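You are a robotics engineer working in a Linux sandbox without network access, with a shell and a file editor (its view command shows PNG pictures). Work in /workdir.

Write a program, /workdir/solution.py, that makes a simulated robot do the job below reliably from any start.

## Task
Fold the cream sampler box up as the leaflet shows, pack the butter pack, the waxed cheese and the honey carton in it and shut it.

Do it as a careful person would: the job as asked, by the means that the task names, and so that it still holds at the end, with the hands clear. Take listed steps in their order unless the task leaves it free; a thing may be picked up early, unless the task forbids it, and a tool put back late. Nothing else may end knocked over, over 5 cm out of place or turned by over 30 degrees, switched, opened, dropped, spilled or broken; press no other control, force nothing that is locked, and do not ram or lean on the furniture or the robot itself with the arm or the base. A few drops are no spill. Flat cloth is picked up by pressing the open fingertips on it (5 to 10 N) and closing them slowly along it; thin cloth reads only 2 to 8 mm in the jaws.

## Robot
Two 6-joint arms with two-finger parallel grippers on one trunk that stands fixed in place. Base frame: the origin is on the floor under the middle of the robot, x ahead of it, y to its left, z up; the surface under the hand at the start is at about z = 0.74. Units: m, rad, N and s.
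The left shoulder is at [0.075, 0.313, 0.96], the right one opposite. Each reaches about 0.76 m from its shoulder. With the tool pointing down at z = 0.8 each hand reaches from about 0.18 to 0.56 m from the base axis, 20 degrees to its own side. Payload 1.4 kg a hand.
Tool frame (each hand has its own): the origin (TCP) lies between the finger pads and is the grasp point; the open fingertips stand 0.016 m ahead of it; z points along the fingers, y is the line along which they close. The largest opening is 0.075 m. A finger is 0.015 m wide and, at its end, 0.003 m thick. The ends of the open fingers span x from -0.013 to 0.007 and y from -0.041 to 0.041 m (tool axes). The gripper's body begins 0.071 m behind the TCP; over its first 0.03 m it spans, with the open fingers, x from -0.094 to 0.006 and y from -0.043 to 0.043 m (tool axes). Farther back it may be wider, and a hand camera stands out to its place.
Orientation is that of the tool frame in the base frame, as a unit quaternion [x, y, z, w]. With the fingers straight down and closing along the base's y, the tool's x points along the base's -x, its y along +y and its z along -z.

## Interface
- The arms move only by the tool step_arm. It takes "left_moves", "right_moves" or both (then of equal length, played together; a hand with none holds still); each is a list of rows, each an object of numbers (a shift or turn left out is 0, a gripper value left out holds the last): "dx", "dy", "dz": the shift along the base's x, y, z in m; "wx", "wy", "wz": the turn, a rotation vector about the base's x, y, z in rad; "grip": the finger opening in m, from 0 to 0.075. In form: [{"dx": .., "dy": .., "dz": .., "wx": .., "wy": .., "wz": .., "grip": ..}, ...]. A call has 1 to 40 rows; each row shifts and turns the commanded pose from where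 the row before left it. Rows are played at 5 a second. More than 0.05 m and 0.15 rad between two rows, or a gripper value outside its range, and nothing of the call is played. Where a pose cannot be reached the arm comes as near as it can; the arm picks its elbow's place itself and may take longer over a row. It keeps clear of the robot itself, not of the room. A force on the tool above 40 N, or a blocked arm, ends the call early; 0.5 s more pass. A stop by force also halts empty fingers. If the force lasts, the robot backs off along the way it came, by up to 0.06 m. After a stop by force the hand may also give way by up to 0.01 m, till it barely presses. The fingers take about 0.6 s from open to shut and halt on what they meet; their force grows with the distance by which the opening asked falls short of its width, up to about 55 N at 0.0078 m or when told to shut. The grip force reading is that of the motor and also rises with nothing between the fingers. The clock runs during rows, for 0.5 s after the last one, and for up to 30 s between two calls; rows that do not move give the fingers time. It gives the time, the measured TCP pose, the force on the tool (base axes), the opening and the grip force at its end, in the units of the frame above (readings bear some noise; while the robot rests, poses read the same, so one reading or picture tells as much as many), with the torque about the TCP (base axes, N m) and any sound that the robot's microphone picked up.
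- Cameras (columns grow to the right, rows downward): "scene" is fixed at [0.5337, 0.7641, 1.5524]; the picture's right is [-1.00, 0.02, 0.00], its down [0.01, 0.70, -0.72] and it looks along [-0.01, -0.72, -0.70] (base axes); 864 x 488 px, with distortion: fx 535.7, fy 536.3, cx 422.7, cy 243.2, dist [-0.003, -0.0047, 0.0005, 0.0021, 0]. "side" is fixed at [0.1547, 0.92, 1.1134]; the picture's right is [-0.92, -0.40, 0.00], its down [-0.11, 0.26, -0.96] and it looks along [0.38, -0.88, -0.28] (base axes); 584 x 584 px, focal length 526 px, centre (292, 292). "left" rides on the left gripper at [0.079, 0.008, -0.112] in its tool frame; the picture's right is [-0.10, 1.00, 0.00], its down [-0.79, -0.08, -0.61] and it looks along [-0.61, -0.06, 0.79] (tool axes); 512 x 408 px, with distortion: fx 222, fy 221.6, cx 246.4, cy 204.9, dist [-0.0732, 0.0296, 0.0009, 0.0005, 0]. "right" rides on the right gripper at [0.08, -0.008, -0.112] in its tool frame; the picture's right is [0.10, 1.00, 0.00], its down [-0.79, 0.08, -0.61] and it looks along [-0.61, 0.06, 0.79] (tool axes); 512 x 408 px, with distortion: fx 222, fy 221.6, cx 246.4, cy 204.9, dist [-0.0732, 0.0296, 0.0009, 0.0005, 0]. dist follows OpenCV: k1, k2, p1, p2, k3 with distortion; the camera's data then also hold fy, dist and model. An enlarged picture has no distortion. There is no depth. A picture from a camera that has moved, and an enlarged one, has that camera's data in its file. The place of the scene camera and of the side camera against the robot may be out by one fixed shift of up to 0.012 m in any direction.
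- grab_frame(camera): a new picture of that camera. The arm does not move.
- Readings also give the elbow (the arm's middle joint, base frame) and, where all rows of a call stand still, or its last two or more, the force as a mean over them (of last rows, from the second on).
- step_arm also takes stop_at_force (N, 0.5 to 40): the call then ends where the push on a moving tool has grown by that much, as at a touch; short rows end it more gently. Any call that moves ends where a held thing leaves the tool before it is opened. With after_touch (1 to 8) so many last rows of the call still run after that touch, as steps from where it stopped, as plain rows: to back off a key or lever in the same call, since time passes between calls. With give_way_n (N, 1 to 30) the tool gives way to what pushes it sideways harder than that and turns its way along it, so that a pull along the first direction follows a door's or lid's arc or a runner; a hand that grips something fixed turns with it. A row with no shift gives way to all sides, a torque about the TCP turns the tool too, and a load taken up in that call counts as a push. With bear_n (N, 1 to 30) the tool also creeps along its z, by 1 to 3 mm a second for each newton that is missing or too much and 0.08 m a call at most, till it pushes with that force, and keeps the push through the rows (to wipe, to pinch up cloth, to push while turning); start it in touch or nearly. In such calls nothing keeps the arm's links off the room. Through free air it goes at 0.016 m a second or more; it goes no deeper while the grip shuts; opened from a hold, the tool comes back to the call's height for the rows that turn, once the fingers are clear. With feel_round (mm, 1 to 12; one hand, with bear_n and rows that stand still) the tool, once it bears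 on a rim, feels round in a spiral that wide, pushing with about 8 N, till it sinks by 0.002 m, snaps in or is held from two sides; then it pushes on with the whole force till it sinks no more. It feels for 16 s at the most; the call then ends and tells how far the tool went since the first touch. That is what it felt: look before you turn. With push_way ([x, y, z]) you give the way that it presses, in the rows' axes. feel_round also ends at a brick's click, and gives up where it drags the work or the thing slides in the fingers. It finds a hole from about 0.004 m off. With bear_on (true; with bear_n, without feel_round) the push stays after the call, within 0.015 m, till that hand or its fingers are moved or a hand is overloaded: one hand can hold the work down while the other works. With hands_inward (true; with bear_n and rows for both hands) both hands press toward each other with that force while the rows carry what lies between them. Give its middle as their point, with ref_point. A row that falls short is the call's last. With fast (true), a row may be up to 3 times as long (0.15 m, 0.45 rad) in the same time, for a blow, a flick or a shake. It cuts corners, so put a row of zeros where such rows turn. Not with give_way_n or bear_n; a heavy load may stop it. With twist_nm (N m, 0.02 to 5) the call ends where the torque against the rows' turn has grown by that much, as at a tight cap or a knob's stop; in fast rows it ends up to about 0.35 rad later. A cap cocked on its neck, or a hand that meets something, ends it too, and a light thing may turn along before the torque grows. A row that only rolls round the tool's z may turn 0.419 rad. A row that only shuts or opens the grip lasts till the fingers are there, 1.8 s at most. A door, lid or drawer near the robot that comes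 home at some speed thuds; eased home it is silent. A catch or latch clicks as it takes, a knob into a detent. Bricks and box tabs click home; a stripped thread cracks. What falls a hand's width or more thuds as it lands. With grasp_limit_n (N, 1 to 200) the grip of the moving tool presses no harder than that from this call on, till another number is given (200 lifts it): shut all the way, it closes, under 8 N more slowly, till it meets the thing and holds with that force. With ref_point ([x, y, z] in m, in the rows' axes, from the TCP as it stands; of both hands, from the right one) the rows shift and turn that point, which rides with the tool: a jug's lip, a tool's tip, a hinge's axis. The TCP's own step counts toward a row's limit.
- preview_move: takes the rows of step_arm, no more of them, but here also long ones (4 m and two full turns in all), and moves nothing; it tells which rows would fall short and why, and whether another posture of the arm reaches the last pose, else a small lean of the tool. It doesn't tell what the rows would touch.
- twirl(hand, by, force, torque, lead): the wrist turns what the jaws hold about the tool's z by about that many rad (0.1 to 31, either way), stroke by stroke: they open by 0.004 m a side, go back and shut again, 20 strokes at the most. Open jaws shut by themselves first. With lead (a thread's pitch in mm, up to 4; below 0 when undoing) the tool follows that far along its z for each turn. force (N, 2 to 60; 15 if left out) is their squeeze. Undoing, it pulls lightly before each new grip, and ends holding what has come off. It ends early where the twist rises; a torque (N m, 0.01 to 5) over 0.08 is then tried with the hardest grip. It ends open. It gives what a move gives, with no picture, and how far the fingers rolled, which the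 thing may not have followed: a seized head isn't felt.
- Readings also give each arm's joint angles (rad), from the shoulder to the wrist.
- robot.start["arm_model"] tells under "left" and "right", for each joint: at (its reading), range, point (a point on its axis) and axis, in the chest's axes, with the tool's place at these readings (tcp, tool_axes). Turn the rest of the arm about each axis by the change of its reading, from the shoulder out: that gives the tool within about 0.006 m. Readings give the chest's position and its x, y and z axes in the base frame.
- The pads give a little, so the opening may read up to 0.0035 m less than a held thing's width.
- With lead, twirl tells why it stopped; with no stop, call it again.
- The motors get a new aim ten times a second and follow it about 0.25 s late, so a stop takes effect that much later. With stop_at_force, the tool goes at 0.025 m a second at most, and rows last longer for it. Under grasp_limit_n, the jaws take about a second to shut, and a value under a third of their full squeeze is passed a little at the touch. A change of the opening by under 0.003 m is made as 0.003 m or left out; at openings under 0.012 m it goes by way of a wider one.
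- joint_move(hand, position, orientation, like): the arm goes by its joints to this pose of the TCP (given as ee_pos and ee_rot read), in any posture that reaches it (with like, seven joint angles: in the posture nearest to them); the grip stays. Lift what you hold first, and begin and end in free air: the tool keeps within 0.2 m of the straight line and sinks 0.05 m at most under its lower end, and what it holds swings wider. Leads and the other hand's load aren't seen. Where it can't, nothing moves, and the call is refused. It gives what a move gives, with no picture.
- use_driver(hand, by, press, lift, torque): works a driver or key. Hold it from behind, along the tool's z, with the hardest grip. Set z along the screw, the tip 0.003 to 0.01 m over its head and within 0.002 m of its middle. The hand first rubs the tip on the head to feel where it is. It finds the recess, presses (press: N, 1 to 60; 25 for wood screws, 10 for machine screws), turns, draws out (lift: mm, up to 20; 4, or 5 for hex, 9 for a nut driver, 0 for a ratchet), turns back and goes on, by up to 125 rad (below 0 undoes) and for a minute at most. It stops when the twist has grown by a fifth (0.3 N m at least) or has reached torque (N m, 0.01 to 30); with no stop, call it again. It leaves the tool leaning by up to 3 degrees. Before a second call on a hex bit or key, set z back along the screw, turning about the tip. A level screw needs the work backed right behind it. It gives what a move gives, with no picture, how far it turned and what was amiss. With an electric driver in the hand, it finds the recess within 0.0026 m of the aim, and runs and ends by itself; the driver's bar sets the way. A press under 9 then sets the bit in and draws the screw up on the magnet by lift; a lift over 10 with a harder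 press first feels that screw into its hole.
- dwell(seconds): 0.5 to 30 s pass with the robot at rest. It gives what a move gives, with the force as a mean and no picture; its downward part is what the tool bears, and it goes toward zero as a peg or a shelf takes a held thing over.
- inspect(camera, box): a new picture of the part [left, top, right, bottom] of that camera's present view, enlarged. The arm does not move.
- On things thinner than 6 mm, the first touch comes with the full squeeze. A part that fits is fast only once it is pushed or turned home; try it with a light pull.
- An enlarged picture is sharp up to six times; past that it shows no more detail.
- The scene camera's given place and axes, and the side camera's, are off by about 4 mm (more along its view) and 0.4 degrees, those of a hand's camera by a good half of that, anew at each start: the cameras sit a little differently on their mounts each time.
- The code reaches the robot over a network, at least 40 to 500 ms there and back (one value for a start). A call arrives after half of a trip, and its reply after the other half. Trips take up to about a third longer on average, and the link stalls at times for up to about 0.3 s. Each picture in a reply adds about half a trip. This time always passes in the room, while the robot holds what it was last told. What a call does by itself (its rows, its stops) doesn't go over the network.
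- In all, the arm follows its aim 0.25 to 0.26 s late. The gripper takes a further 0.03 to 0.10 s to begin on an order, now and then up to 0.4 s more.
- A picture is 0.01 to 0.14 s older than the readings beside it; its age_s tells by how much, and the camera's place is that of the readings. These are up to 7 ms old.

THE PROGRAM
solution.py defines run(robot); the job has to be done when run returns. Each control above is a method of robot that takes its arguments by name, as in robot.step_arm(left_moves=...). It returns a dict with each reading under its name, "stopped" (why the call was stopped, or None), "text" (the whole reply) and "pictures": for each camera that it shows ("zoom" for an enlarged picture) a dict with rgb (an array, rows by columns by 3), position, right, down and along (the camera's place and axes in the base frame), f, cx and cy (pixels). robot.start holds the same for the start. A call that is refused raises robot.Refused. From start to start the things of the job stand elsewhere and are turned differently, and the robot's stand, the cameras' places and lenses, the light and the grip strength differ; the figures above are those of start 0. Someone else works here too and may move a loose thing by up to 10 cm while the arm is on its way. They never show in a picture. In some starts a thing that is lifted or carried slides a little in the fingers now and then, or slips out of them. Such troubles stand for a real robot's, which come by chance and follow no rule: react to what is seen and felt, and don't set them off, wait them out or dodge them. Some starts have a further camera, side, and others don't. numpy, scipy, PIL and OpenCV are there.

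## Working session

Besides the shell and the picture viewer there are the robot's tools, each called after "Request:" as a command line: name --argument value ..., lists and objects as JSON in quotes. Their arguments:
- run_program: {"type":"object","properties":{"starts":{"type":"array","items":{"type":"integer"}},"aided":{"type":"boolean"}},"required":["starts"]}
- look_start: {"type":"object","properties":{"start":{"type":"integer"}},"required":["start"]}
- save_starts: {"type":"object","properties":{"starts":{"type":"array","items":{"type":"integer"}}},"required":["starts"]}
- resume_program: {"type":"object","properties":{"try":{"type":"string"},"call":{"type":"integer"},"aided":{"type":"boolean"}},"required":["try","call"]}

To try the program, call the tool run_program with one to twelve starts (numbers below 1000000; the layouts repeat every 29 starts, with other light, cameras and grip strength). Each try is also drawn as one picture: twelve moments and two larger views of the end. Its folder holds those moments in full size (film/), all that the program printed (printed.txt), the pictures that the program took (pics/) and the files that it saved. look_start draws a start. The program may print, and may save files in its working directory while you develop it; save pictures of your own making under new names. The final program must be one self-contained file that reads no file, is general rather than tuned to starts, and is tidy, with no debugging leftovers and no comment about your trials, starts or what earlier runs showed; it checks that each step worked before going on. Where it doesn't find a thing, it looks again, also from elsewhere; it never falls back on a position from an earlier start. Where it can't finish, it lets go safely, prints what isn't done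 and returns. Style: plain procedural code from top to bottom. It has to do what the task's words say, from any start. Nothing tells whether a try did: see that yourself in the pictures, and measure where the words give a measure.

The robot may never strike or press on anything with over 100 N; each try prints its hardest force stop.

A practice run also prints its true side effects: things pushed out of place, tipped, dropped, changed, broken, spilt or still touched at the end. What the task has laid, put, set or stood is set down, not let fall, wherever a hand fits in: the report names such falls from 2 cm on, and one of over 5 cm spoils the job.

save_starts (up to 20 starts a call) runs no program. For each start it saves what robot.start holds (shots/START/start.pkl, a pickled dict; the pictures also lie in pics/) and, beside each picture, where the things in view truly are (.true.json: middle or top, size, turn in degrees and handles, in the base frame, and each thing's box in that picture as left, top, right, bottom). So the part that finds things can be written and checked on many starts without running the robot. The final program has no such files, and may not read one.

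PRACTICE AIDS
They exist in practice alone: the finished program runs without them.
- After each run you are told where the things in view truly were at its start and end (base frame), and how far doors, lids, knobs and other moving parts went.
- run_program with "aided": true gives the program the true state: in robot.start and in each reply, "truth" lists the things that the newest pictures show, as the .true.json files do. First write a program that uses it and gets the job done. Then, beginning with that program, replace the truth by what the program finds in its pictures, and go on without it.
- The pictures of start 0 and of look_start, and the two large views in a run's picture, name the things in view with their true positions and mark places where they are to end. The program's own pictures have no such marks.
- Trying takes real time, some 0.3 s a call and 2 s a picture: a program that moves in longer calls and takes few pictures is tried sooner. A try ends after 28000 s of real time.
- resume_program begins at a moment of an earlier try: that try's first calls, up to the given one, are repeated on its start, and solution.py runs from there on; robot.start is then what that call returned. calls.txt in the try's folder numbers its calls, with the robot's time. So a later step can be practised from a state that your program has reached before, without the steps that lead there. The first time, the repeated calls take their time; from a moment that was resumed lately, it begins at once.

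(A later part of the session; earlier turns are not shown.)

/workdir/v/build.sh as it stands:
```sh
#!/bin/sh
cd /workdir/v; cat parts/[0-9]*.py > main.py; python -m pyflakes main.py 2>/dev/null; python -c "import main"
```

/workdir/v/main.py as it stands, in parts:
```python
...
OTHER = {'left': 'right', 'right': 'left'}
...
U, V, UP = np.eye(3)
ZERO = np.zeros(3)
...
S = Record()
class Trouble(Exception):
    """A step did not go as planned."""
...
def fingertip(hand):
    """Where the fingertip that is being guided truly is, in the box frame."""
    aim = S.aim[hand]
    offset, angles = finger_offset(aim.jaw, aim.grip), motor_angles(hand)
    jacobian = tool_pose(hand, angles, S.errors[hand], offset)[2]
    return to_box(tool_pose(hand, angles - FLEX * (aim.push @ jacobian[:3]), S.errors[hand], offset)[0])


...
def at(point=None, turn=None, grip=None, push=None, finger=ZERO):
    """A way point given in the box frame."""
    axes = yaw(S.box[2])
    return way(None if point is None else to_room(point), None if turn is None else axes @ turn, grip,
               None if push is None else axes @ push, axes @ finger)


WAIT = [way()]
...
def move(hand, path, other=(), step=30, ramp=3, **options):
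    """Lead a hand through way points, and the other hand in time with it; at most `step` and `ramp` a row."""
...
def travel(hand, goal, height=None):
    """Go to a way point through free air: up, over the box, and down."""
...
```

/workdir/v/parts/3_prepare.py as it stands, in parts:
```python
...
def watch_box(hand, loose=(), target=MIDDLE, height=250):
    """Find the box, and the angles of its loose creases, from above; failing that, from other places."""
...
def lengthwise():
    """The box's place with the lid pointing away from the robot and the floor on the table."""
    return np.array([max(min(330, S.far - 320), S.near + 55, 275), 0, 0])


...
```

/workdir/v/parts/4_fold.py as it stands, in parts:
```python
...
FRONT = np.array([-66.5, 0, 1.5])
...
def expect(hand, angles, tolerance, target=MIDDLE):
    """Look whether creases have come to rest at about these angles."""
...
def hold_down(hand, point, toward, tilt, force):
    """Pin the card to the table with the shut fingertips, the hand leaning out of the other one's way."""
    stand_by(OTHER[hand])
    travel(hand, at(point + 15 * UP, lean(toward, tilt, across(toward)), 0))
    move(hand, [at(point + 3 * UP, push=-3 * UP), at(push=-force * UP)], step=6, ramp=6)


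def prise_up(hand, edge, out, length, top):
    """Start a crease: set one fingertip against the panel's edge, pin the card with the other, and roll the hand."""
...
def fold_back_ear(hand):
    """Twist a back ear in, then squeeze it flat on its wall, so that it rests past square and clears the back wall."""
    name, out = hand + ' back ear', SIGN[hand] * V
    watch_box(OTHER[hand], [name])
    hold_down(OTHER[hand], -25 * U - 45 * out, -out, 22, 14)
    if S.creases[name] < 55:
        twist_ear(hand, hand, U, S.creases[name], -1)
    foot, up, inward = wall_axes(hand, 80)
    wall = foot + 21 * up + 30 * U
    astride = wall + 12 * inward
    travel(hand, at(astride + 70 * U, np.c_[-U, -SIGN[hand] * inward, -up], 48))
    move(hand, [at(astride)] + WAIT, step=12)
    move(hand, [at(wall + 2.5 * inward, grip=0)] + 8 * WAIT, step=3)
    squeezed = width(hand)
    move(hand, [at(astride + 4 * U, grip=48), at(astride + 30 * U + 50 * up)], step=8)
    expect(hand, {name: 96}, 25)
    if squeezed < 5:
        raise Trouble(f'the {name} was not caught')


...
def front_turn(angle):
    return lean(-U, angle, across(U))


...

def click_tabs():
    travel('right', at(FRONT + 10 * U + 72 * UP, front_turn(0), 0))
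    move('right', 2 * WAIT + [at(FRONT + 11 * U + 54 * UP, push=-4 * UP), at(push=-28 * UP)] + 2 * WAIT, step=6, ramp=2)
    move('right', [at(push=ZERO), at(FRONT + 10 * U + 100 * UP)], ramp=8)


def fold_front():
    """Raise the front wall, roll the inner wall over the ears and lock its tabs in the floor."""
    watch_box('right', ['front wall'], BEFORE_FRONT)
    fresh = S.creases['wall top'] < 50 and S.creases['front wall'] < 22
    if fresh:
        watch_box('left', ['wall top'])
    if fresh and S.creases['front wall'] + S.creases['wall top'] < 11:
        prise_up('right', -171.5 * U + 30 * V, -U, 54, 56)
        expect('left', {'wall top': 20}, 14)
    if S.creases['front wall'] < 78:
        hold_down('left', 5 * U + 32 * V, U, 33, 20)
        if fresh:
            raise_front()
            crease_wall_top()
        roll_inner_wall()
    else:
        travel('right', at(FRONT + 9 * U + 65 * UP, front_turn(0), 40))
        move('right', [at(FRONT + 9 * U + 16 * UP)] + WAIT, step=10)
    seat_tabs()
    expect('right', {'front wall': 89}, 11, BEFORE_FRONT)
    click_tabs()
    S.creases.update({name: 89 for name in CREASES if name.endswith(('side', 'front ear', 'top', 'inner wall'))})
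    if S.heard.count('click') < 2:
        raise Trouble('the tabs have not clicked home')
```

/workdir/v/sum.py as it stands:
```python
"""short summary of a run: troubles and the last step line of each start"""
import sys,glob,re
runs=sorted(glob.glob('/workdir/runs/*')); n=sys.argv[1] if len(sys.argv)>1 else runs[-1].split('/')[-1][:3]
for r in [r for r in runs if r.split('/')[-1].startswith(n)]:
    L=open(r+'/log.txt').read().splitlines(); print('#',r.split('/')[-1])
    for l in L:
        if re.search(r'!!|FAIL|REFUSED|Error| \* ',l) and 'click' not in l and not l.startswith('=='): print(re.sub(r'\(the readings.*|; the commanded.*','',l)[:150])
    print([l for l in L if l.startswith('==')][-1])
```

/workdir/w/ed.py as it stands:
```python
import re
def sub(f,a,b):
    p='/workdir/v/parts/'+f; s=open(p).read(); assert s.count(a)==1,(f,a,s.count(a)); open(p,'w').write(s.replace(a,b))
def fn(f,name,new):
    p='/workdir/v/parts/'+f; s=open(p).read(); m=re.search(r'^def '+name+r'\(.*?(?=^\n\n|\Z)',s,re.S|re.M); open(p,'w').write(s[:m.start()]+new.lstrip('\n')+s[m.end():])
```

View /workdir/runs/098_start1/film.png

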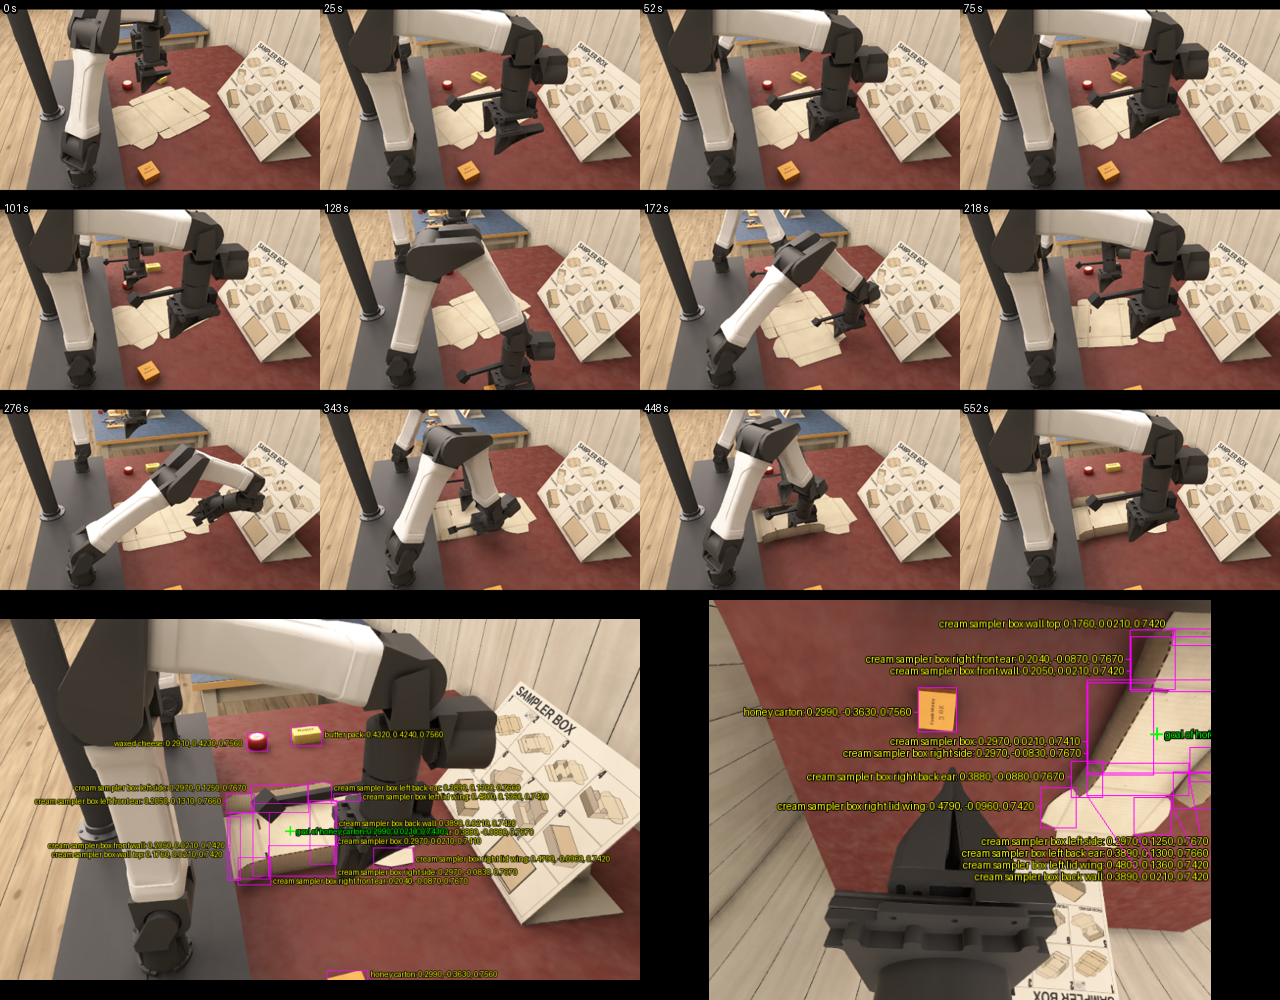

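```bash
cd /workdir; grep -h "== 5 " runs/098*/log.txt runs/094*/log.txt | cut -c1-70; python - <<'E'
import sys; sys.path.insert(0,'w')
from ed import *
sub('3_prepare.py',"max(min(330, S.far - 320), S.near + 55, 275)","max(min(335, S.far - 300), S.near + 55, 310)")
sub('4_fold.py',"hold_down(OTHER[hand], -25 * U - 45 * out, -out, 22, 14)","hold_down(OTHER[hand], max(-25, 295 - S.box[0]) * U - 45 * out, -out, 22, 14)")
fn('4_fold.py','click_tabs','''
def press_wall_top():
    travel('right', at(FRONT + 6 * U + 72 * UP, front_turn(0), 0))
    move('right', 2 * WAIT + [at(FRONT + 7 * U + 54 * UP, push=-4 * UP), at(push=-26 * UP)] + 2 * WAIT, step=6, ramp=2)
    height = fingertip('right')[2]
    move('right', [at(push=ZERO), at(FRONT + 6 * U + 100 * UP)], ramp=8)
    if height < 40:
        raise Trouble('the fingers slid off the front wall')


def lift_inner_wall():
    """Prise the inner wall up, as often as it takes for a finger to fit under it."""
    for _ in range(4):
        watch_box('left', ['wall top'])
        if S.creases['front wall'] + S.creases['wall top'] > 12:
            return
        prise_up('right', -171.5 * U + 30 * V, -U, 54, 56)
    raise Trouble('the inner wall does not come off the table')
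''')
sub('4_fold.py',"""        watch_box('left', ['wall top'])
    if fresh and S.creases['front wall'] + S.creases['wall top'] < 11:
        prise_up('right', -171.5 * U + 30 * V, -U, 54, 56)
        expect('left', {'wall top': 20}, 14)
""","""        lift_inner_wall()
""")
sub('4_fold.py',"    click_tabs()\n","    press_wall_top()\n")
E
sh v/build.sh; grep -h "wt=" runs/09[48]*/log.txt | grep "box l" | grep -v "iw=\|fl=\|Lw=\|Rw=" | sed 's/.*\] //' | tr '\n' ';'
```

```text
== 5 the left side ok n=226 t=485 cpu=1 [304.  11.   1.] Rs=86 Lbe=-10
== 5 the left side ok n=177 t=354 cpu=1 [341.  -5.   3.] Lfe=-8 Ls=85 
== 5 the left side ok n=187 t=356 cpu=1 [343.  11.   1.] Rfe=-7 Lfe=-1
== 5 the left side ok n=204 t=423 cpu=1 [335.   1.  -1.] Rfe=-8 Rs=85 
== 5 the left side ok n=187 t=353 cpu=1 [327.  -2.   0.] Rbe=-9 Rs=86 
== 5 the left side ok n=213 t=466 cpu=1 [347.  -3.   4.] Lbe=-10 Ls=86
== 5 the left side ok n=187 t=351 cpu=1 [345.  10.  -2.] Rfe=-9 Rs=86 
== 5 the left side ok n=204 t=375 cpu=1 [333.  -5.  -1.] Ls=86 Lfe=-9 
== 5 the left side ok n=237 t=450 cpu=1 [343.   6.  -2.] Rbe=-7 Ls=84 
== 5 the left side ok n=196 t=420 cpu=1 [345.   7.   3.] Rfe=-9 Lfe=-1
== 5 the left side ok n=199 t=370 cpu=1 [331.   5.   0.] Lfe=-7 Rs=86 
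== 5 the left side ok n=249 t=486 cpu=1 [336.  15.  -4.] Rbe=-6 Rfe=-6
wt=6/0;wt=13/9;wt=2/0 Lfe=88/79;wt=15/13 Lfe=88/79;wt=5/0;wt=5/3;wt=10/3;wt=22/12;wt=5/-0;wt=12/9;wt=4/0;wt=11/9;wt=7/0;wt=20/12;wt=5/0;wt=18/14;wt=5/-0;wt=9/6;wt=7/-0;wt=20/13;wt=4/0;wt=6/4;wt=10/5;wt=18/12;wt=5/0;wt=3/1;wt=7/1;wt=13/6;
```

Request:
run_program --starts '[1,11,12,14,15,16]' --aided true

```text
start 1: the program ran to its end; ended at 1275 s after 601 calls; force stops 0; side effects: none; picture: runs/099_start1/film.png
truly, at the start (base frame, m): cream sampler box middle [0.407, 0.057, 0.741], turned 109.0 degrees; butter pack middle [0.435, 0.307, 0.756], turned -62.0 degrees; cream sampler box inside top [0.406, 0.056, 0.743], turned 109.0 degrees; waxed cheese middle [0.262, 0.276, 0.756], turned 175.0 degrees; honey carton middle [0.245, -0.26, 0.756], turned -163.0 degrees; cream sampler box lid middle [0.238, -0.002, 0.741], turned to -0.0 degrees (shut 90.0, open 0.0); cream sampler box back wall middle [0.32, 0.026, 0.741], turned to -0.0 degrees (shut 90.0, open 0.0); cream sampler box left lid wing middle [0.274, -0.113, 0.741], turned to 0.0 degrees (shut 90.0, open 0.0); cream sampler box right side middle [0.365, 0.177, 0.741], turned to 0.0 degrees (shut 90.0, open 0.0); cream sampler box left back ear middle [0.363, -0.093, 0.741], turned to 0.0 degrees (shut 90.0, open 0.0); cream sampler box right back ear middle [0.279, 0.146, 0.741], turned to 0.0 degrees (shut 90.0, open 0.0); cream sampler box lid flap middle [0.16, -0.03, 0.741], turned to 0.0 degrees (shut 90.0, open 0.0); cream sampler box right lid wing middle [0.197, 0.106, 0.741], turned to 0.0 degrees (shut 90.0, open 0.0); cream sampler box right front ear middle [0.452, 0.207, 0.741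], turned to -0.0 degrees (shut 90.0, open 0.0); cream sampler box left side middle [0.449, -0.063, 0.741], turned to 0.0 degrees (shut 90.0, open 0.0); cream sampler box front wall middle [0.494, 0.087, 0.741], turned to -0.0 degrees (shut 90.0, open 0.0)
truly, at the end (base frame, m): cream sampler box middle [0.361, -0.045, 0.741], turned -1.0 degrees; butter pack middle [0.358, -0.04, 0.759], turned 88.0 degrees; cream sampler box inside top [0.361, -0.044, 0.743], turned -1.0 degrees; waxed cheese middle [0.304, -0.04, 0.759], turned 179.0 degrees; honey carton middle [0.42, -0.042, 0.759], turned -1.0 degrees; cream sampler box lid middle [0.361, -0.038, 0.79], turned to 94.4 degrees (shut 90.0, open 0.0); cream sampler box back wall middle [0.362, 0.022, 0.767], turned to 87.7 degrees (shut 90.0, open 0.0); cream sampler box left back ear middle [0.289, 0.019, 0.767], turned to 89.5 degrees (shut 90.0, open 0.0); cream sampler box right back ear middle [0.435, 0.017, 0.767], turned to 89.5 degrees (shut 90.0, open 0.0); cream sampler box left lid wing middle [0.265, -0.039, 0.771], turned to 93.4 degrees (shut 90.0, open 0.0); cream sampler box left side middle [0.26, -0.044, 0.767], turned to 89.6 degrees (shut 90.0, open 0.0); cream sampler box wall top middle [0.36, -0.109, 0.793], turned to 81.6 degrees (shut 90.0, open 0.0); cream sampler box right lid wing middle [0.457, -0.042, 0.771], turned to 94.4 degrees (shut 90.0, open 0.0); cream sampler box lid flap middle [0.36, -0.1, 0.767], turned to 85.3 degrees (shut 90.0, open 0.0); cream sampler box right side middle [0.463, -0.047, 0.767], turned to 89.6 degrees (shut 90.0, open 0.0); cream sampler box inner wall middle [0.36, -0.105, 0.768], turned to 97.5 degrees (shut 90.0, open 0.0)
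truly, parts that move: cream sampler box lid turns from 90 (shut) to 0 (open) degrees: -0 at the start, -0.2 to 94.4 on the way, 94.4 at the end; cream sampler box back wall turns from 90 (shut) to 0 (open) degrees: -0 at the start, -6.5 to 90.7 on the way, 87.7 at the end; cream sampler box left lid wing turns from 90 (shut) to 0 (open) degrees: 0 at the start, 0 to 165.2 on the way, 93.4 at the end; cream sampler box right side turns from 90 (shut) to 0 (open) degrees: 0 at the start, 0 to 144.3 on the way, 89.6 at the end; cream sampler box left back ear turns from 90 (shut) to 0 (open) degrees: 0 at the start, -23.6 to 172 on the way, 89.5 at the end; cream sampler box right back ear turns from 90 (shut) to 0 (open) degrees: 0 at the start, -22.7 to 172.1 on the way, 89.5 at the end; cream sampler box lid flap turns from 90 (shut) to 0 (open) degrees: 0 at the start, 0 to 102.8 on the way, 85.3 at the end; cream sampler box right lid wing turns from 90 (shut) to 0 (open) degrees: 0 at the start, 0 to 167.1 on the way, 94.4 at the end

start 11: the program ran to its end; ended at 358 s after 205 calls; force stops 0; side effects: none; picture: runs/099_start11/film.png
truly, at the start (base frame, m): cream sampler box middle [0.45, -0.022, 0.741], turned -70.0 degrees; butter pack middle [0.292, 0.178, 0.756], turned -95.0 degrees; cream sampler box inside top [0.452, -0.022, 0.743], turned -70.0 degrees; waxed cheese middle [0.47, 0.174, 0.756], turned 76.0 degrees; honey carton middle [0.264, -0.379, 0.756], turned 113.0 degrees; cream sampler box right front ear middle [0.405, -0.173, 0.741], turned to -0.0 degrees (shut 90.0, open 0.0); cream sampler box inner wall middle [0.309, -0.073, 0.741], turned to -0.0 degrees (shut 90.0, open 0.0); cream sampler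 box wall top middle [0.336, -0.063, 0.741], turned to -0.0 degrees (shut 90.0, open 0.0); cream sampler box front wall middle [0.363, -0.053, 0.741], turned to -0.0 degrees (shut 90.0, open 0.0); cream sampler box right side middle [0.492, -0.142, 0.741], turned to 0.0 degrees (shut 90.0, open 0.0); cream sampler box left front ear middle [0.32, 0.066, 0.741], turned to -0.0 degrees (shut 90.0, open 0.0); cream sampler box left side middle [0.407, 0.097, 0.741], turned to 0.0 degrees (shut 90.0, open 0.0); cream sampler box right back ear middle [0.579, -0.111, 0.741], turned to 0.0 degrees (shut 90.0, open 0.0); cream sampler box left back ear middle [0.494, 0.128, 0.741], turned to 0.0 degrees (shut 90.0, open 0.0); cream sampler box back wall middle [0.537, 0.008, 0.741], turned to -0.0 degrees (shut 90.0, open 0.0); cream sampler box right lid wing middle [0.66, -0.071, 0.741], turned to 0.0 degrees (shut 90.0, open 0.0)
truly, at the end (base frame, m): cream sampler box middle [0.343, 0.001, 0.742], turned -92.0 degrees; butter pack middle [0.3, 0.418, 0.756], turned 180.0 degrees; cream sampler box inside top [0.345, 0.001, 0.743], turned -92.0 degrees; waxed cheese middle [0.471, 0.415, 0.756], turned 78.0 degrees; honey carton middle [0.264, -0.379, 0.756], turned 113.0 degrees; cream sampler box left front ear middle [0.256, 0.132, 0.742], turned to 0.1 degrees (shut 90.0, open 0.0); cream sampler box right side middle [0.338, -0.126, 0.742], turned to -0.0 degrees (shut 90.0, open 0.0); cream sampler box right front ear middle [0.246, -0.122, 0.742], turned to 0.1 degrees (shut 90.0, open 0.0); cream sampler box left side middle [0.349, 0.128, 0.742], turned to -0.0 degrees (shut 90.0, open 0.0); cream sampler box right back ear middle [0.43, -0.13, 0.742],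 turned to 0.2 degrees (shut 90.0, open 0.0); cream sampler box left back ear middle [0.44, 0.124, 0.742], turned to 0.1 degrees (shut 90.0, open 0.0); cream sampler box right lid wing middle [0.521, -0.123, 0.742], turned to 0.0 degrees (shut 90.0, open 0.0); cream sampler box left lid wing middle [0.53, 0.109, 0.742], turned to 0.0 degrees (shut 90.0, open 0.0); cream sampler box front wall middle [0.251, 0.005, 0.742], turned to 0.0 degrees (shut 90.0, open 0.0); cream sampler box wall top middle [0.222, 0.006, 0.742], turned to 0.0 degrees (shut 90.0, open 0.0); cream sampler box inner wall middle [0.194, 0.007, 0.742], turned to 0.0 degrees (shut 90.0, open 0.0)
truly, parts that move: cream sampler box right front ear turns from 90 (shut) to 0 (open) degrees: -0 at the start, -0 to 0.1 on the way, 0.1 at the end; cream sampler box inner wall turns from 90 (shut) to 0 (open) degrees: -0 at the start, -0 to -0 on the way, 0 at the end; cream sampler box wall top turns from 90 (shut) to 0 (open) degrees: -0 at the start, -0 to -0 on the way, 0 at the end; cream sampler box front wall turns from 90 (shut) to 0 (open) degrees: -0 at the start, -0 to -0 on the way, 0 at the end; cream sampler box right side turns from 90 (shut) to 0 (open) degrees: 0 at the start, -0.1 to 0 on the way, -0 at the end; cream sampler box left front ear turns from 90 (shut) to 0 (open) degrees: -0 at the start, -0 to 0.2 on the way, 0.1 at the end; cream sampler box left side turns from 90 (shut) to 0 (open) degrees: 0 at the start, 0 to 0 on the way, -0 at the end; cream sampler box right back ear turns from 90 (shut) to 0 (open) degrees: 0 at the start, 0 to 0.2 on the way, 0.2 at the end

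start 12: the program ran to its end; ended at 1224 s after 572 calls; force stops 0; side effects: none; picture: runs/099_start12/film.png
truly, at the start (base frame, m): cream sampler box middle [0.443, -0.07, 0.741], turned -100.0 degrees; butter pack middle [0.478, 0.193, 0.756], turned -69.0 degrees; cream sampler box inside top [0.445, -0.07, 0.743], turned -100.0 degrees; waxed cheese middle [0.298, 0.177, 0.756], turned 113.0 degrees; honey carton middle [0.406, -0.307, 0.756], turned 171.0 degrees; cream sampler box right front ear middle [0.33, -0.179, 0.741], turned to -0.0 degrees (shut 90.0, open 0.0); cream sampler box wall top middle [0.324, -0.049, 0.741], turned to -0.0 degrees (shut 90.0, open 0.0); cream sampler box front wall middle [0.353, -0.054, 0.741], turned to -0.0 degrees (shut 90.0, open 0.0); cream sampler box inner wall middle [0.296, -0.044, 0.741], turned to -0.0 degrees (shut 90.0, open 0.0); cream sampler box right side middle [0.421, -0.195, 0.741], turned to 0.0 degrees (shut 90.0, open 0.0); cream sampler box left front ear middle [0.374, 0.071, 0.741], turned to -0.0 degrees (shut 90.0, open 0.0); cream sampler box right back ear middle [0.512, -0.211, 0.741], turned to 0.0 degrees (shut 90.0, open 0.0); cream sampler box back wall middle [0.534, -0.086, 0.741], turned to -0.0 degrees (shut 90.0, open 0.0); cream sampler box left side middle [0.466, 0.055, 0.741], turned to 0.0 degrees (shut 90.0, open 0.0); cream sampler box left back ear middle [0.556, 0.039, 0.741], turned to 0.0 degrees (shut 90.0, open 0.0); cream sampler box right lid wing middle [0.603, -0.216, 0.741], turned to 0.0 degrees (shut 90.0, open 0.0)
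truly, at the end (base frame, m): cream sampler box middle [0.371, -0.046, 0.741], turned -2.0 degrees; butter pack middle [0.369, -0.042, 0.759], turned 88.0 degrees; cream sampler box inside top [0.371, -0.044, 0.743], turned -2.0 degrees; waxed cheese middle [0.315, -0.041, 0.759], turned 102.0 degrees; honey carton middle [0.429, -0.042, 0.759], turned -3.0 degrees; cream sampler box lid middle [0.372, -0.039, 0.791], turned to 93.4 degrees (shut 90.0, open 0.0); cream sampler box back wall middle [0.374, 0.022, 0.767], turned to 87.6 degrees (shut 90.0, open 0.0); cream sampler box left back ear middle [0.3, 0.02, 0.767], turned to 89.5 degrees (shut 90.0, open 0.0); cream sampler box right back ear middle [0.447, 0.015, 0.767], turned to 89.5 degrees (shut 90.0, open 0.0); cream sampler box left lid wing middle [0.277, -0.038, 0.772], turned to 96.8 degrees (shut 90.0, open 0.0); cream sampler box left side middle [0.27, -0.042, 0.767], turned to 89.4 degrees (shut 90.0, open 0.0); cream sampler box wall top middle [0.369, -0.109, 0.793], turned to 86.0 degrees (shut 90.0, open 0.0); cream sampler box right lid wing middle [0.467, -0.045, 0.772], turned to 95.0 degrees (shut 90.0, open 0.0); cream sampler box lid flap middle [0.369, -0.101, 0.769], turned to 86.3 degrees (shut 90.0, open 0.0); cream sampler box inner wall middle [0.369, -0.105, 0.768], turned to 93.2 degrees (shut 90.0, open 0.0); cream sampler box right side middle [0.473, -0.049, 0.767], turned to 89.6 degrees (shut 90.0, open 0.0)
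truly, parts that move: cream sampler box right front ear turns from 90 (shut) to 0 (open) degrees: -0 at the start, -25.2 to 150.1 on the way, 89.6 at the end; cream sampler box wall top turns from 90 (shut) to 0 (open) degrees: -0 at the start, -0 to 100.3 on the way, 86 at the end; cream sampler box front wall turns from 90 (shut) to 0 (open) degrees: -0 at the start, -0.1 to 91.3 on the way, 89.4 at the end; cream sampler box inner wall turns from 90 (shut) to 0 (open) degrees: -0 at the start, -1.3 to 108.1 on the way, 93.2 at the end; cream sampler box right side turns from 90 (shut) to 0 (open) degrees: 0 at the start, 0 to 145.2 on the way, 89.6 at the end; cream sampler box left front ear turns from 90 (shut) to 0 (open) degrees: -0 at the start, -19.8 to 149.1 on the way, 89.6 at the end; cream sampler box right back ear turns from 90 (shut) to 0 (open) degrees: 0 at the start, -25.2 to 172 on the way, 89.5 at the end; cream sampler box back wall turns from 90 (shut) to 0 (open) degrees: -0 at the start, -7 to 90.7 on the way, 87.6 at the end

start 14: the program ran to its end; ended at 350 s after 204 calls; force stops 0; side effects: none; picture: runs/099_start14/film.png
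truly, at the start (base frame, m): cream sampler box middle [0.404, -0.069, 0.741], turned -70.0 degrees; butter pack middle [0.475, 0.182, 0.756], turned 150.0 degrees; cream sampler box inside top [0.406, -0.068, 0.743], turned -70.0 degrees; waxed cheese middle [0.303, 0.246, 0.756], turned 58.0 degrees; honey carton middle [0.406, -0.308, 0.756], turned -151.0 degrees; cream sampler box front wall middle [0.318, -0.101, 0.741], turned to -0.0 degrees (shut 90.0, open 0.0); cream sampler box wall top middle [0.291, -0.111, 0.741], turned to -0.0 degrees (shut 90.0, open 0.0); cream sampler box inner wall middle [0.264, -0.121, 0.741], turned to -0.0 degrees (shut 90.0, open 0.0); cream sampler box right front ear middle [0.362, -0.22, 0.741], turned to -0.0 degrees (shut 90.0, open 0.0); cream sampler box left front ear middle [0.273, 0.018, 0.741], turned to -0.0 degrees (shut 90.0, open 0.0); cream sampler box right side middle [0.448, -0.188, 0.741], turned to 0.0 degrees (shut 90.0, open 0.0); cream sampler box left side middle [0.36, 0.05, 0.741], turned to 0.0 degrees (shut 90.0, open 0.0); cream sampler box back wall middle [0.491, -0.037, 0.741], turned to -0.0 degrees (shut 90.0, open 0.0); cream sampler box right back ear middle [0.534, -0.156, 0.741], turned to 0.0 degrees (shut 90.0, open 0.0); cream sampler box left back ear middle [0.446, 0.082, 0.741], turned to 0.0 degrees (shut 90.0, open 0.0); cream sampler box lid middle [0.572, -0.006, 0.741], turned to -0.0 degrees (shut 90.0, open 0.0)
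truly, at the end (base frame, m): cream sampler box middle [0.354, -0.012, 0.742], turned -87.0 degrees; butter pack middle [0.477, 0.415, 0.756], turned 179.0 degrees; cream sampler box inside top [0.356, -0.012, 0.743], turned -87.0 degrees; waxed cheese middle [0.311, 0.417, 0.756], turned 55.0 degrees; honey carton middle [0.408, -0.37, 0.756], turned 179.0 degrees; cream sampler box right front ear middle [0.268, -0.143, 0.742], turned to 0.1 degrees (shut 90.0, open 0.0); cream sampler box right side middle [0.36, -0.139, 0.741], turned to -0.0 degrees (shut 90.0, open 0.0); cream sampler box left front ear middle [0.256, 0.111, 0.742], turned to 0.0 degrees (shut 90.0, open 0.0); cream sampler box left side middle [0.348, 0.115, 0.742], turned to -0.0 degrees (shut 90.0, open 0.0); cream sampler box right back ear middle [0.452, -0.134, 0.742], turned to 0.1 degrees (shut 90.0, open 0.0); cream sampler box left back ear middle [0.44, 0.12, 0.742], turned to 0.0 degrees (shut 90.0, open 0.0); cream sampler box front wall middle [0.262, -0.016, 0.742], turned to -0.0 degrees (shut 90.0, open 0.0); cream sampler box wall top middle [0.233, -0.018, 0.742], turned to 0.0 degrees (shut 90.0, open 0.0); cream sampler box inner wall middle [0.205, -0.019, 0.742], turned to 0.0 degrees (shut 90.0, open 0.0); cream sampler box left lid wing middle [0.531, 0.113, 0.742], turned to 0.0 degrees (shut 90.0, open 0.0); cream sampler box right lid wing middle [0.542, -0.118, 0.742], turned to 0.1 degrees (shut 90.0, open 0.0)
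truly, parts that move: cream sampler box front wall turns from 90 (shut) to 0 (open) degrees: -0 at the start, -0 to -0 on the way, -0 at the end; cream sampler box wall top turns from 90 (shut) to 0 (open) degrees: -0 at the start, -0 to -0 on the way, 0 at the end; cream sampler box inner wall turns from 90 (shut) to 0 (open) degrees: -0 at the start, -0 to -0 on the way, 0 at the end; cream sampler box right front ear turns from 90 (shut) to 0 (open) degrees: -0 at the start, -0 to 0.1 on the way, 0.1 at the end; cream sampler box left front ear turns from 90 (shut) to 0 (open) degrees: -0 at the start, -0 to -0 on the way, 0 at the end; cream sampler box right side turns from 90 (shut) to 0 (open) degrees: 0 at the start, 0 to 0 on the way, -0 at the end; cream sampler box left side turns from 90 (shut) to 0 (open) degrees: 0 at the start, 0 to 0 on the way, -0 at the end; cream sampler box back wall turns from 90 (shut) to 0 (open) degrees: -0 at the start, -0 to -0 on the way, 0 at the end

start 15: the program ran to its end; ended at 1078 s after 559 calls; force stops 0; side effects: none; picture: runs/099_start15/film.png
truly, at the start (base frame, m): cream sampler box middle [0.427, -0.125, 0.741], turned -79.0 degrees; butter pack middle [0.43, 0.156, 0.756], turned 38.0 degrees; cream sampler box inside top [0.429, -0.125, 0.743], turned -79.0 degrees; waxed cheese middle [0.323, 0.135, 0.756], turned 32.0 degrees; honey carton middle [0.481, -0.329, 0.756], turned 73.0 degrees; cream sampler box left front ear middle [0.313, -0.018, 0.741], turned to -0.0 degrees (shut 90.0, open 0.0); cream sampler box left side middle [0.403, 0.0, 0.741], turned to 0.0 degrees (shut 90.0, open 0.0); cream sampler box right front ear middle [0.361, -0.268, 0.741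], turned to -0.0 degrees (shut 90.0, open 0.0); cream sampler box wall top middle [0.308, -0.148, 0.741], turned to -0.0 degrees (shut 90.0, open 0.0); cream sampler box inner wall middle [0.281, -0.154, 0.741], turned to -0.0 degrees (shut 90.0, open 0.0); cream sampler box front wall middle [0.337, -0.143, 0.741], turned to -0.0 degrees (shut 90.0, open 0.0); cream sampler box right side middle [0.451, -0.25, 0.741], turned to 0.0 degrees (shut 90.0, open 0.0); cream sampler box left back ear middle [0.494, 0.017, 0.741], turned to 0.0 degrees (shut 90.0, open 0.0); cream sampler box right back ear middle [0.542, -0.233, 0.741], turned to 0.0 degrees (shut 90.0, open 0.0); cream sampler box back wall middle [0.518, -0.108, 0.741], turned to -0.0 degrees (shut 90.0, open 0.0); cream sampler box left lid wing middle [0.584, 0.023, 0.741], turned to 0.0 degrees (shut 90.0, open 0.0)
truly, at the end (base frame, m): cream sampler box middle [0.359, -0.047, 0.741], turned -2.0 degrees; butter pack middle [0.357, -0.043, 0.759], turned 88.0 degrees; cream sampler box inside top [0.359, -0.045, 0.743], turned -2.0 degrees; waxed cheese middle [0.304, -0.043, 0.759], turned 30.0 degrees; honey carton middle [0.417, -0.043, 0.759], turned -93.0 degrees; cream sampler box lid middle [0.359, -0.04, 0.792], turned to 92.9 degrees (shut 90.0, open 0.0); cream sampler box back wall middle [0.361, 0.021, 0.767], turned to 88.0 degrees (shut 90.0, open 0.0); cream sampler box left back ear middle [0.287, 0.017, 0.767], turned to 93.5 degrees (shut 90.0, open 0.0); cream sampler box left lid wing middle [0.264, -0.04, 0.773], turned to 96.9 degrees (shut 90.0, open 0.0); cream sampler box right back ear middle [0.434, 0.012, 0.767], turned to 93.4 degrees (shut 90.0, open 0.0); cream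 sampler box left side middle [0.257, -0.044, 0.767], turned to 89.5 degrees (shut 90.0, open 0.0); cream sampler box wall top middle [0.357, -0.11, 0.793], turned to 89.0 degrees (shut 90.0, open 0.0); cream sampler box right lid wing middle [0.453, -0.046, 0.773], turned to 97.5 degrees (shut 90.0, open 0.0); cream sampler box lid flap middle [0.357, -0.102, 0.769], turned to 86.9 degrees (shut 90.0, open 0.0); cream sampler box right side middle [0.46, -0.05, 0.767], turned to 89.8 degrees (shut 90.0, open 0.0); cream sampler box inner wall middle [0.357, -0.107, 0.768], turned to 90.2 degrees (shut 90.0, open 0.0)
truly, parts that move: cream sampler box left front ear turns from 90 (shut) to 0 (open) degrees: -0 at the start, -22.3 to 149.5 on the way, 89.6 at the end; cream sampler box left side turns from 90 (shut) to 0 (open) degrees: 0 at the start, 0 to 144.1 on the way, 89.5 at the end; cream sampler box right front ear turns from 90 (shut) to 0 (open) degrees: -0 at the start, -26 to 149.7 on the way, 89.6 at the end; cream sampler box wall top turns from 90 (shut) to 0 (open) degrees: -0 at the start, -0 to 110.5 on the way, 89 at the end; cream sampler box inner wall turns from 90 (shut) to 0 (open) degrees: -0 at the start, -1.1 to 108.9 on the way, 90.2 at the end; cream sampler box front wall turns from 90 (shut) to 0 (open) degrees: -0 at the start, -0.1 to 91 on the way, 89.4 at the end; cream sampler box right side turns from 90 (shut) to 0 (open) degrees: 0 at the start, -0.1 to 145.5 on the way, 89.8 at the end; cream sampler box left back ear turns from 90 (shut) to 0 (open) degrees: 0 at the start, -22.3 to 172 on the way, 93.5 at the end

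start 16: the program ran to its end; ended at 1285 s after 607 calls; force stops 0; side effects: none; picture: runs/099_start16/film.png
truly, at the start (base frame, m): cream sampler box middle [0.432, -0.041, 0.741], turned 129.0 degrees; butter pack middle [0.417, 0.196, 0.756], turned -116.0 degrees; cream sampler box inside top [0.431, -0.042, 0.743], turned 129.0 degrees; waxed cheese middle [0.251, 0.189, 0.756], turned 115.0 degrees; honey carton middle [0.446, -0.29, 0.756], turned 7.0 degrees; cream sampler box left lid wing middle [0.363, -0.246, 0.741], turned to 0.0 degrees (shut 90.0, open 0.0); cream sampler box lid middle [0.293, -0.154, 0.741], turned to -0.0 degrees (shut 90.0, open 0.0); cream sampler box right side middle [0.352, 0.058, 0.741], turned to 0.0 degrees (shut 90.0, open 0.0); cream sampler box left back ear middle [0.441, -0.197, 0.741], turned to 0.0 degrees (shut 90.0, open 0.0); cream sampler box back wall middle [0.36, -0.099, 0.741], turned to -0.0 degrees (shut 90.0, open 0.0); cream sampler box right front ear middle [0.424, 0.116, 0.741], turned to -0.0 degrees (shut 90.0, open 0.0); cream sampler box lid flap middle [0.229, -0.206, 0.741], turned to 0.0 degrees (shut 90.0, open 0.0); cream sampler box right back ear middle [0.281, 0.0, 0.741], turned to 0.0 degrees (shut 90.0, open 0.0); cream sampler box left side middle [0.512, -0.14, 0.741], turned to 0.0 degrees (shut 90.0, open 0.0); cream sampler box right lid wing middle [0.218, -0.065, 0.741], turned to 0.0 degrees (shut 90.0, open 0.0); cream sampler box front wall middle [0.504, 0.017, 0.741], turned to -0.0 degrees (shut 90.0, open 0.0)
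truly, at the end (base frame, m): cream sampler box middle [0.366, -0.05, 0.741], turned -1.0 degrees; butter pack middle [0.365, -0.044, 0.759], turned -91.0 degrees; cream sampler box inside top [0.366, -0.049, 0.743], turned -1.0 degrees; waxed cheese middle [0.309, -0.044, 0.759], turned 107.0 degrees; honey carton middle [0.423, -0.049, 0.759], turned 179.0 degrees; cream sampler box lid middle [0.366, -0.044, 0.792], turned to 92.0 degrees (shut 90.0, open 0.0); cream sampler box back wall middle [0.367, 0.017, 0.767], turned to 88.1 degrees (shut 90.0, open 0.0); cream sampler box left back ear middle [0.294, 0.012, 0.767], turned to 94.2 degrees (shut 90.0, open 0.0); cream sampler box right back ear middle [0.44, 0.01, 0.767], turned to 94.3 degrees (shut 90.0, open 0.0); cream sampler box left lid wing middle [0.272, -0.045, 0.774], turned to 98.0 degrees (shut 90.0, open 0.0); cream sampler box left side middle [0.264, -0.049, 0.767], turned to 89.3 degrees (shut 90.0, open 0.0); cream sampler box wall top middle [0.365, -0.114, 0.793], turned to 88.4 degrees (shut 90.0, open 0.0); cream sampler box right lid wing middle [0.462, -0.048, 0.773], turned to 94.7 degrees (shut 90.0, open 0.0); cream sampler box lid flap middle [0.365, -0.106, 0.771], turned to 87.8 degrees (shut 90.0, open 0.0); cream sampler box right side middle [0.468, -0.052, 0.767], turned to 89.7 degrees (shut 90.0, open 0.0); cream sampler box inner wall middle [0.365, -0.11, 0.768], turned to 90.8 degrees (shut 90.0, open 0.0)
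truly, parts that move: cream sampler box left lid wing turns from 90 (shut) to 0 (open) degrees: 0 at the start, 0 to 170.1 on the way, 98 at the end; cream sampler box lid turns from 90 (shut) to 0 (open) degrees: -0 at the start, -0.3 to 92 on the way, 92 at the end; cream sampler box right side turns from 90 (shut) to 0 (open) degrees: 0 at the start, 0 to 142.5 on the way, 89.7 at the end; cream sampler box left back ear turns from 90 (shut) to 0 (open) degrees: 0 at the start, -24.9 to 172.1 on the way, 94.2 at the end; cream sampler box back wall turns from 90 (shut) to 0 (open) degrees: -0 at the start, -9.1 to 90.7 on the way, 88.1 at the end; cream sampler box right front ear turns from 90 (shut) to 0 (open) degrees: -0 at the start, -17.9 to 149.1 on the way, 89.6 at the end; cream sampler box lid flap turns from 90 (shut) to 0 (open) degrees: 0 at the start, 0 to 105.5 on the way, 87.8 at the end; cream sampler box right back ear turns from 90 (shut) to 0 (open) degrees: 0 at the start, -17.8 to 172.1 on the way, 94.3 at the end
```

```bash
cd /workdir; cp v/main.py v/snap/main_099.py; python v/sum.py; grep -h "near" runs/099*/log.txt | tr '\n' ';'
```

```text
# 099_start1
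  538 box r FAIL 0.67/186 [329.4  -3.  360.7] err [2.2 1.5 0.1] wt=89/81 iw=89/98
== 21 shutting the box ok n=601 t=1275 cpu=1 [361. -45.  89.] lid=94 bw=88 Lw=93 Rs=90 Lbe=90 Rbe=90 fl=85 Rw=94 Rfe=90 Ls=90 fw=90 wt=82 iw=98 Lfe=90  but[ 4.9  3.1 19. ] wax[ 4.  57.1 19. ] hon[  4.  -58.9  19. ]
# 099_start11
  14 blank FAIL left 0.8431372549019608 258
  107 !! learn_arms: the pictures of the flat box do not agree
  138 !! learn_arms: the pictures of the flat box do not agree
  169 !! learn_arms: the pictures of the flat box do not agree
  200 !! learn_arms: the pictures of the flat box do not agree
== 3 measuring the box FAILED n=205 t=358 cpu=7 [343.   1.  -2.]  
# 099_start12
== 21 shutting the box ok n=572 t=1224 cpu=1 [371. -46.  88.] Rfe=90 wt=86 fw=89 iw=93 Rs=90 Lfe=90 Rbe=90 bw=88 Ls=89 Lbe=90 Rw=95 lid=93 Lw=97 fl=86  but[ 3.9  2.1 19. ] wax[ 3.  56.1 19. ] hon[  6.  -57.8  19. ]
# 099_start14
  20 blank FAIL right 0.8244897959183674 202
  106 !! learn_arms: the pictures of the flat box do not agree
  137 !! learn_arms: the pictures of the flat box do not agree
  168 !! learn_arms: the pictures of the flat box do not agree
  199 !! learn_arms: the pictures of the flat box do not agree
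== 3 measuring the box FAILED n=204 t=350 cpu=7 [354. -12.   3.]  
# 099_start15
== 21 shutting the box ok n=559 t=1077 cpu=1 [359. -47.  88.] Lfe=90 Ls=90 Rfe=90 wt=89 iw=90 fw=89 Rs=90 Lbe=94 Rbe=93 bw=88 Lw=97 Rw=98 lid=93 fl=87  but[ 3.9  2.1 19. ] wax[ 2.1 55.1 19. ] hon[  6.  -57.8  19. ]
# 099_start16
== 21 shutting the box ok n=607 t=1284 cpu=1 [366. -50.  89.] Lw=98 lid=92 Rs=90 Lbe=94 bw=88 Rfe=90 fl=88 Rbe=94 Ls=89 Rw=95 fw=89 Lfe=90 wt=88 iw=91  but[ 6.   1.1 19. ] wax[ 5.  57.1 19. ] hon[  2. -57.  19.]
  near 144.0 far 630.0;  near 180.0 far 732.0;  near 177.0 far 753.0;  near 219.0 far 765.0;  near 186.0 far 753.0;  near 138.0 far 711.0;
```

```bash
cd /workdir; for s in 11 14; do python v/sh.py 099_start$s | cut -c1-200 | head -22; done; grep -h " cal " runs/09[489]*/log.txt | awk 'NF>20' | cut -c1-130
```

```text
# 099_start11
  14 blank FAIL left 0.8431372549019608 258
  34 cal [1.  1.6 1.7 1.3 2.  2.3 1.2 2. ] gauge [-8.8  2.6 -0.1]
  near 180.0 far 732.0
  41 butter [286.6 180.4  85.5] err [ 3.3 -0.2] 1
  41 waxed  [457.7 181.5   1.8] err [-3.6  4.9] 1
  41 honey  [ 263.5 -374.6   18.9] err [8.2 1.8] -4
== 0 finding the box and the things ok n=41 t=58 cpu=3 [450. -22.  20.]  
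  45 waxed  [463.9 175.3  -2.7] err [ 2.7 -1.3] -4
  54 butter [287.  178.   85.2] err [ 3.8 -2.6] 0
== 1 making room ok n=60 t=99 cpu=0 [450. -22.  20.]  
  63 box l ok 0.99/222 [441.4 -20.   19.9] err [ 0.1 -0.6  0. ] 
  72 box l ok 1.00/217 [345.5  -7.5   5.8] err [ 2.3 -2.1 -0.1] 
  81 box l ok 1.00/209 [337.9   1.5  -2.1] err [ 3.7 -2.1 -0.1] 
== 2 laying the box square ok n=81 t=140 cpu=1 [343.   1.  -2.]  
  107 cal [13.  70.7  5.6  4.9  5.7  3.4 13.9 18.5  7.5 10.6  4.8  6.1  5.   4.9  5.  18. ] gauge [-3.2  4.4 -0.2]
  107 !! learn_arms: the pictures of the flat box do not agree
  138 cal [13.  70.8  5.7  5.   5.9  3.5 14.  18.2  7.9 10.1  5.   6.2  5.   5.   5.  18. ] gauge [-3.4  4.2 -0.2]
  138 !! learn_arms: the pictures of the flat box do not agree
  169 cal [13.1 70.6  5.5  4.9  5.6  3.3 14.  18.4  7.9 10.1  4.8  5.9  5.   4.8  4.9 17.8] gauge [-3.4  4.1 -0.2]
  169 !! learn_arms: the pictures of the flat box do not agree
  200 cal [13.1 70.7  5.6  5.   5.7  3.4 14.  18.2  7.8 10.   4.9  5.9  5.1  4.9  4.8 18.1] gauge [-3.6  4.1 -0.2]
# 099_start14
  20 blank FAIL right 0.8244897959183674 202
  33 cal [2.4 4.6 2.2 1.2 2.  1.5 3.3 1.8] gauge [-15.9   5.4   1.5]
  near 219.0 far 765.0
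  40 butter [459.4 187.1 148.9] err [ 0.3 -0.3] -1
  40 waxed  [288.1 248.    1.5] err [ 1.  -3.4] 4
  40 honey  [ 395.4 -302.4   29.5] err [5.3 0.2] 1
== 0 finding the box and the things ok n=40 t=57 cpu=3 [404. -69.  20.]  
  43 honey  [ 395.2 -302.4   30.8] err [5.1 0.2] 2
  53 waxed  [286.3 247.2   3. ] err [-0.8 -4.2] 5
  62 butter [460.8 185.2 150.7] err [ 1.7 -2.2] 1
== 1 making room ok n=68 t=110 cpu=1 [404. -69.  20.]  
  71 box l ok 1.00/226 [389.7 -65.7  21.6] err [ 1.6 -2.   0.1] 
  80 box l ok 1.00/207 [340.5  -9.7   3.9] err [ 2.4 -3.1 -0.6] 
== 2 laying the box square ok n=80 t=133 cpu=1 [354. -12.   3.]  
  106 cal [ 3.7  4.4 11.3 50.7 15.6 25.2  5.5  4.   5.   5.2 10.3  9.8  5.4  9.4  3.7  4.2] gauge [-12.6   8.6   0. ]
  106 !! learn_arms: the pictures of the flat box do not agree
  137 cal [ 3.8  4.3 11.3 50.5 15.7 25.2  5.7  3.9  4.9  5.1  9.9  9.6  5.9  9.8  4.1  4.2] gauge [-12.9   8.4   0. ]
  137 !! learn_arms: the pictures of the flat box do not agree
  168 cal [ 3.8  4.4 11.3 50.5 15.6 25.1  5.6  3.9  4.8  5.2 10.   9.9  5.8  9.5  3.7  4.1] gauge [-12.7   8.6   0. ]
  168 !! learn_arms: the pictures of the flat box do not agree
  199 cal [ 3.7  4.4 11.3 50.6 15.8 25.1  5.6  4.   5.3  5.2 10.  10.   5.8  9.7  3.5  4.2] gauge [-12.5   8.3   0. ]
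  106 cal [3.  2.4 3.2 3.  3.  6.1 2.6 3.3 3.7 1.4 2.1 2.4 2.4 1.9 1.4 2.6] gauge [-9.   2.3  0.6]
  124 cal [2.1 1.1 2.  1.9 3.1 2.  2.8 1.9 1.7 1.7 2.3 1.7 1.5 2.2 2.3 3.4] gauge [-1.1  8.   0.4]
  156 cal [2.8 2.2 2.1 1.6 1.3 1.4 2.  2.2 2.5 4.  2.5 2.  2.6 1.8 2.7 4. ] gauge [-15.3  -2.4   0.5]
  116 cal [1.1 1.7 1.8 0.9 2.1 0.8 2.5 0.9 1.4 1.5 2.1 2.  1.8 1.3 2.4 2.7] gauge [-7.8 -3.9  0.2]
  118 cal [1.4 0.9 1.1 0.5 1.7 0.6 1.9 0.8 1.5 1.2 2.7 1.2 1.8 1.8 2.1 2.6] gauge [-0.4 -1.1 -0.6]
  169 cal [3.  1.3 1.7 2.5 2.4 1.8 2.5 2.  1.5 2.1 2.5 3.1 3.  2.9 2.9 2.1] gauge [9.1 0.6 0.5]
  146 cal [1.5 1.2 1.9 2.3 2.5 1.6 1.6 1.  1.6 2.  1.6 2.7 3.8 2.6 2.5 2.6] gauge [ 1.2 -4.1 -0.8]
  97 cal [1.3 0.8 1.3 0.9 1.6 0.5 1.3 0.7 1.8 1.7 2.2 1.2 2.3 1.2 1.5 1.1] gauge [-6.7 -1.9  0.1]
  109 cal [1.5 1.4 1.5 1.1 1.7 1.  1.6 1.5 1.6 0.8 1.9 2.1 2.  2.1 1.5 2.4] gauge [-1.3 -3.8 -0.3]
  126 cal [1.2 1.4 2.  1.4 1.6 1.3 1.6 0.9 1.3 1.6 2.2 2.2 2.1 1.6 1.9 2.3] gauge [1.1 6.6 1.1]
  107 cal [2.1 0.8 1.1 1.5 1.2 1.1 2.  1.4 2.6 1.8 2.1 1.9 1.  1.4 1.8 2. ] gauge [-2.1  1.8  0.3]
  137 cal [1.6 1.8 2.1 1.8 1.7 1.7 2.4 1.6 1.5 1.5 2.3 2.3 2.6 2.1 2.7 2.4] gauge [-10.3  -1.7  -0.6]
  155 cal [2.  1.4 2.7 2.2 2.3 2.  2.  1.4 1.5 2.2 1.8 2.7 2.1 2.7 3.3 2.1] gauge [ 0.3 -4.5 -0.4]
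  107 cal [13.  70.7  5.6  4.9  5.7  3.4 13.9 18.5  7.5 10.6  4.8  6.1  5.   4.9  5.  18. ] gauge [-3.2  4.4 -0.2]
  138 cal [13.  70.8  5.7  5.   5.9  3.5 14.  18.2  7.9 10.1  5.   6.2  5.   5.   5.  18. ] gauge [-3.4  4.2 -0.2]
  169 cal [13.1 70.6  5.5  4.9  5.6  3.3 14.  18.4  7.9 10.1  4.8  5.9  5.   4.8  4.9 17.8] gauge [-3.4  4.1 -0.2]
  200 cal [13.1 70.7  5.6  5.   5.7  3.4 14.  18.2  7.8 10.   4.9  5.9  5.1  4.9  4.8 18.1] gauge [-3.6  4.1 -0.2]
  107 cal [1.6 1.3 1.4 0.9 1.4 0.9 1.9 0.9 1.5 1.7 2.4 1.6 1.7 1.5 1.9 2.7] gauge [-6.6  0.1  0.3]
  106 cal [ 3.7  4.4 11.3 50.7 15.6 25.2  5.5  4.   5.   5.2 10.3  9.8  5.4  9.4  3.7  4.2] gauge [-12.6   8.6   0. ]
  137 cal [ 3.8  4.3 11.3 50.5 15.7 25.2  5.7  3.9  4.9  5.1  9.9  9.6  5.9  9.8  4.1  4.2] gauge [-12.9   8.4   0. ]
  168 cal [ 3.8  4.4 11.3 50.5 15.6 25.1  5.6  3.9  4.8  5.2 10.   9.9  5.8  9.5  3.7  4.1] gauge [-12.7   8.6   0. ]
  199 cal [ 3.7  4.4 11.3 50.6 15.8 25.1  5.6  4.   5.3  5.2 10.  10.   5.8  9.7  3.5  4.2] gauge [-12.5   8.3   0. ]
  116 cal [1.6 1.3 1.4 1.8 2.3 0.8 2.  1.2 2.2 2.5 2.3 1.2 2.7 1.8 2.1 2.6] gauge [1.3 0.3 0.3]
  153 cal [2.2 1.6 1.7 2.3 2.4 2.3 2.7 1.3 1.8 3.2 2.1 1.9 1.4 3.6 3.3 1.8] gauge [-7.5  1.3  0.4]
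```

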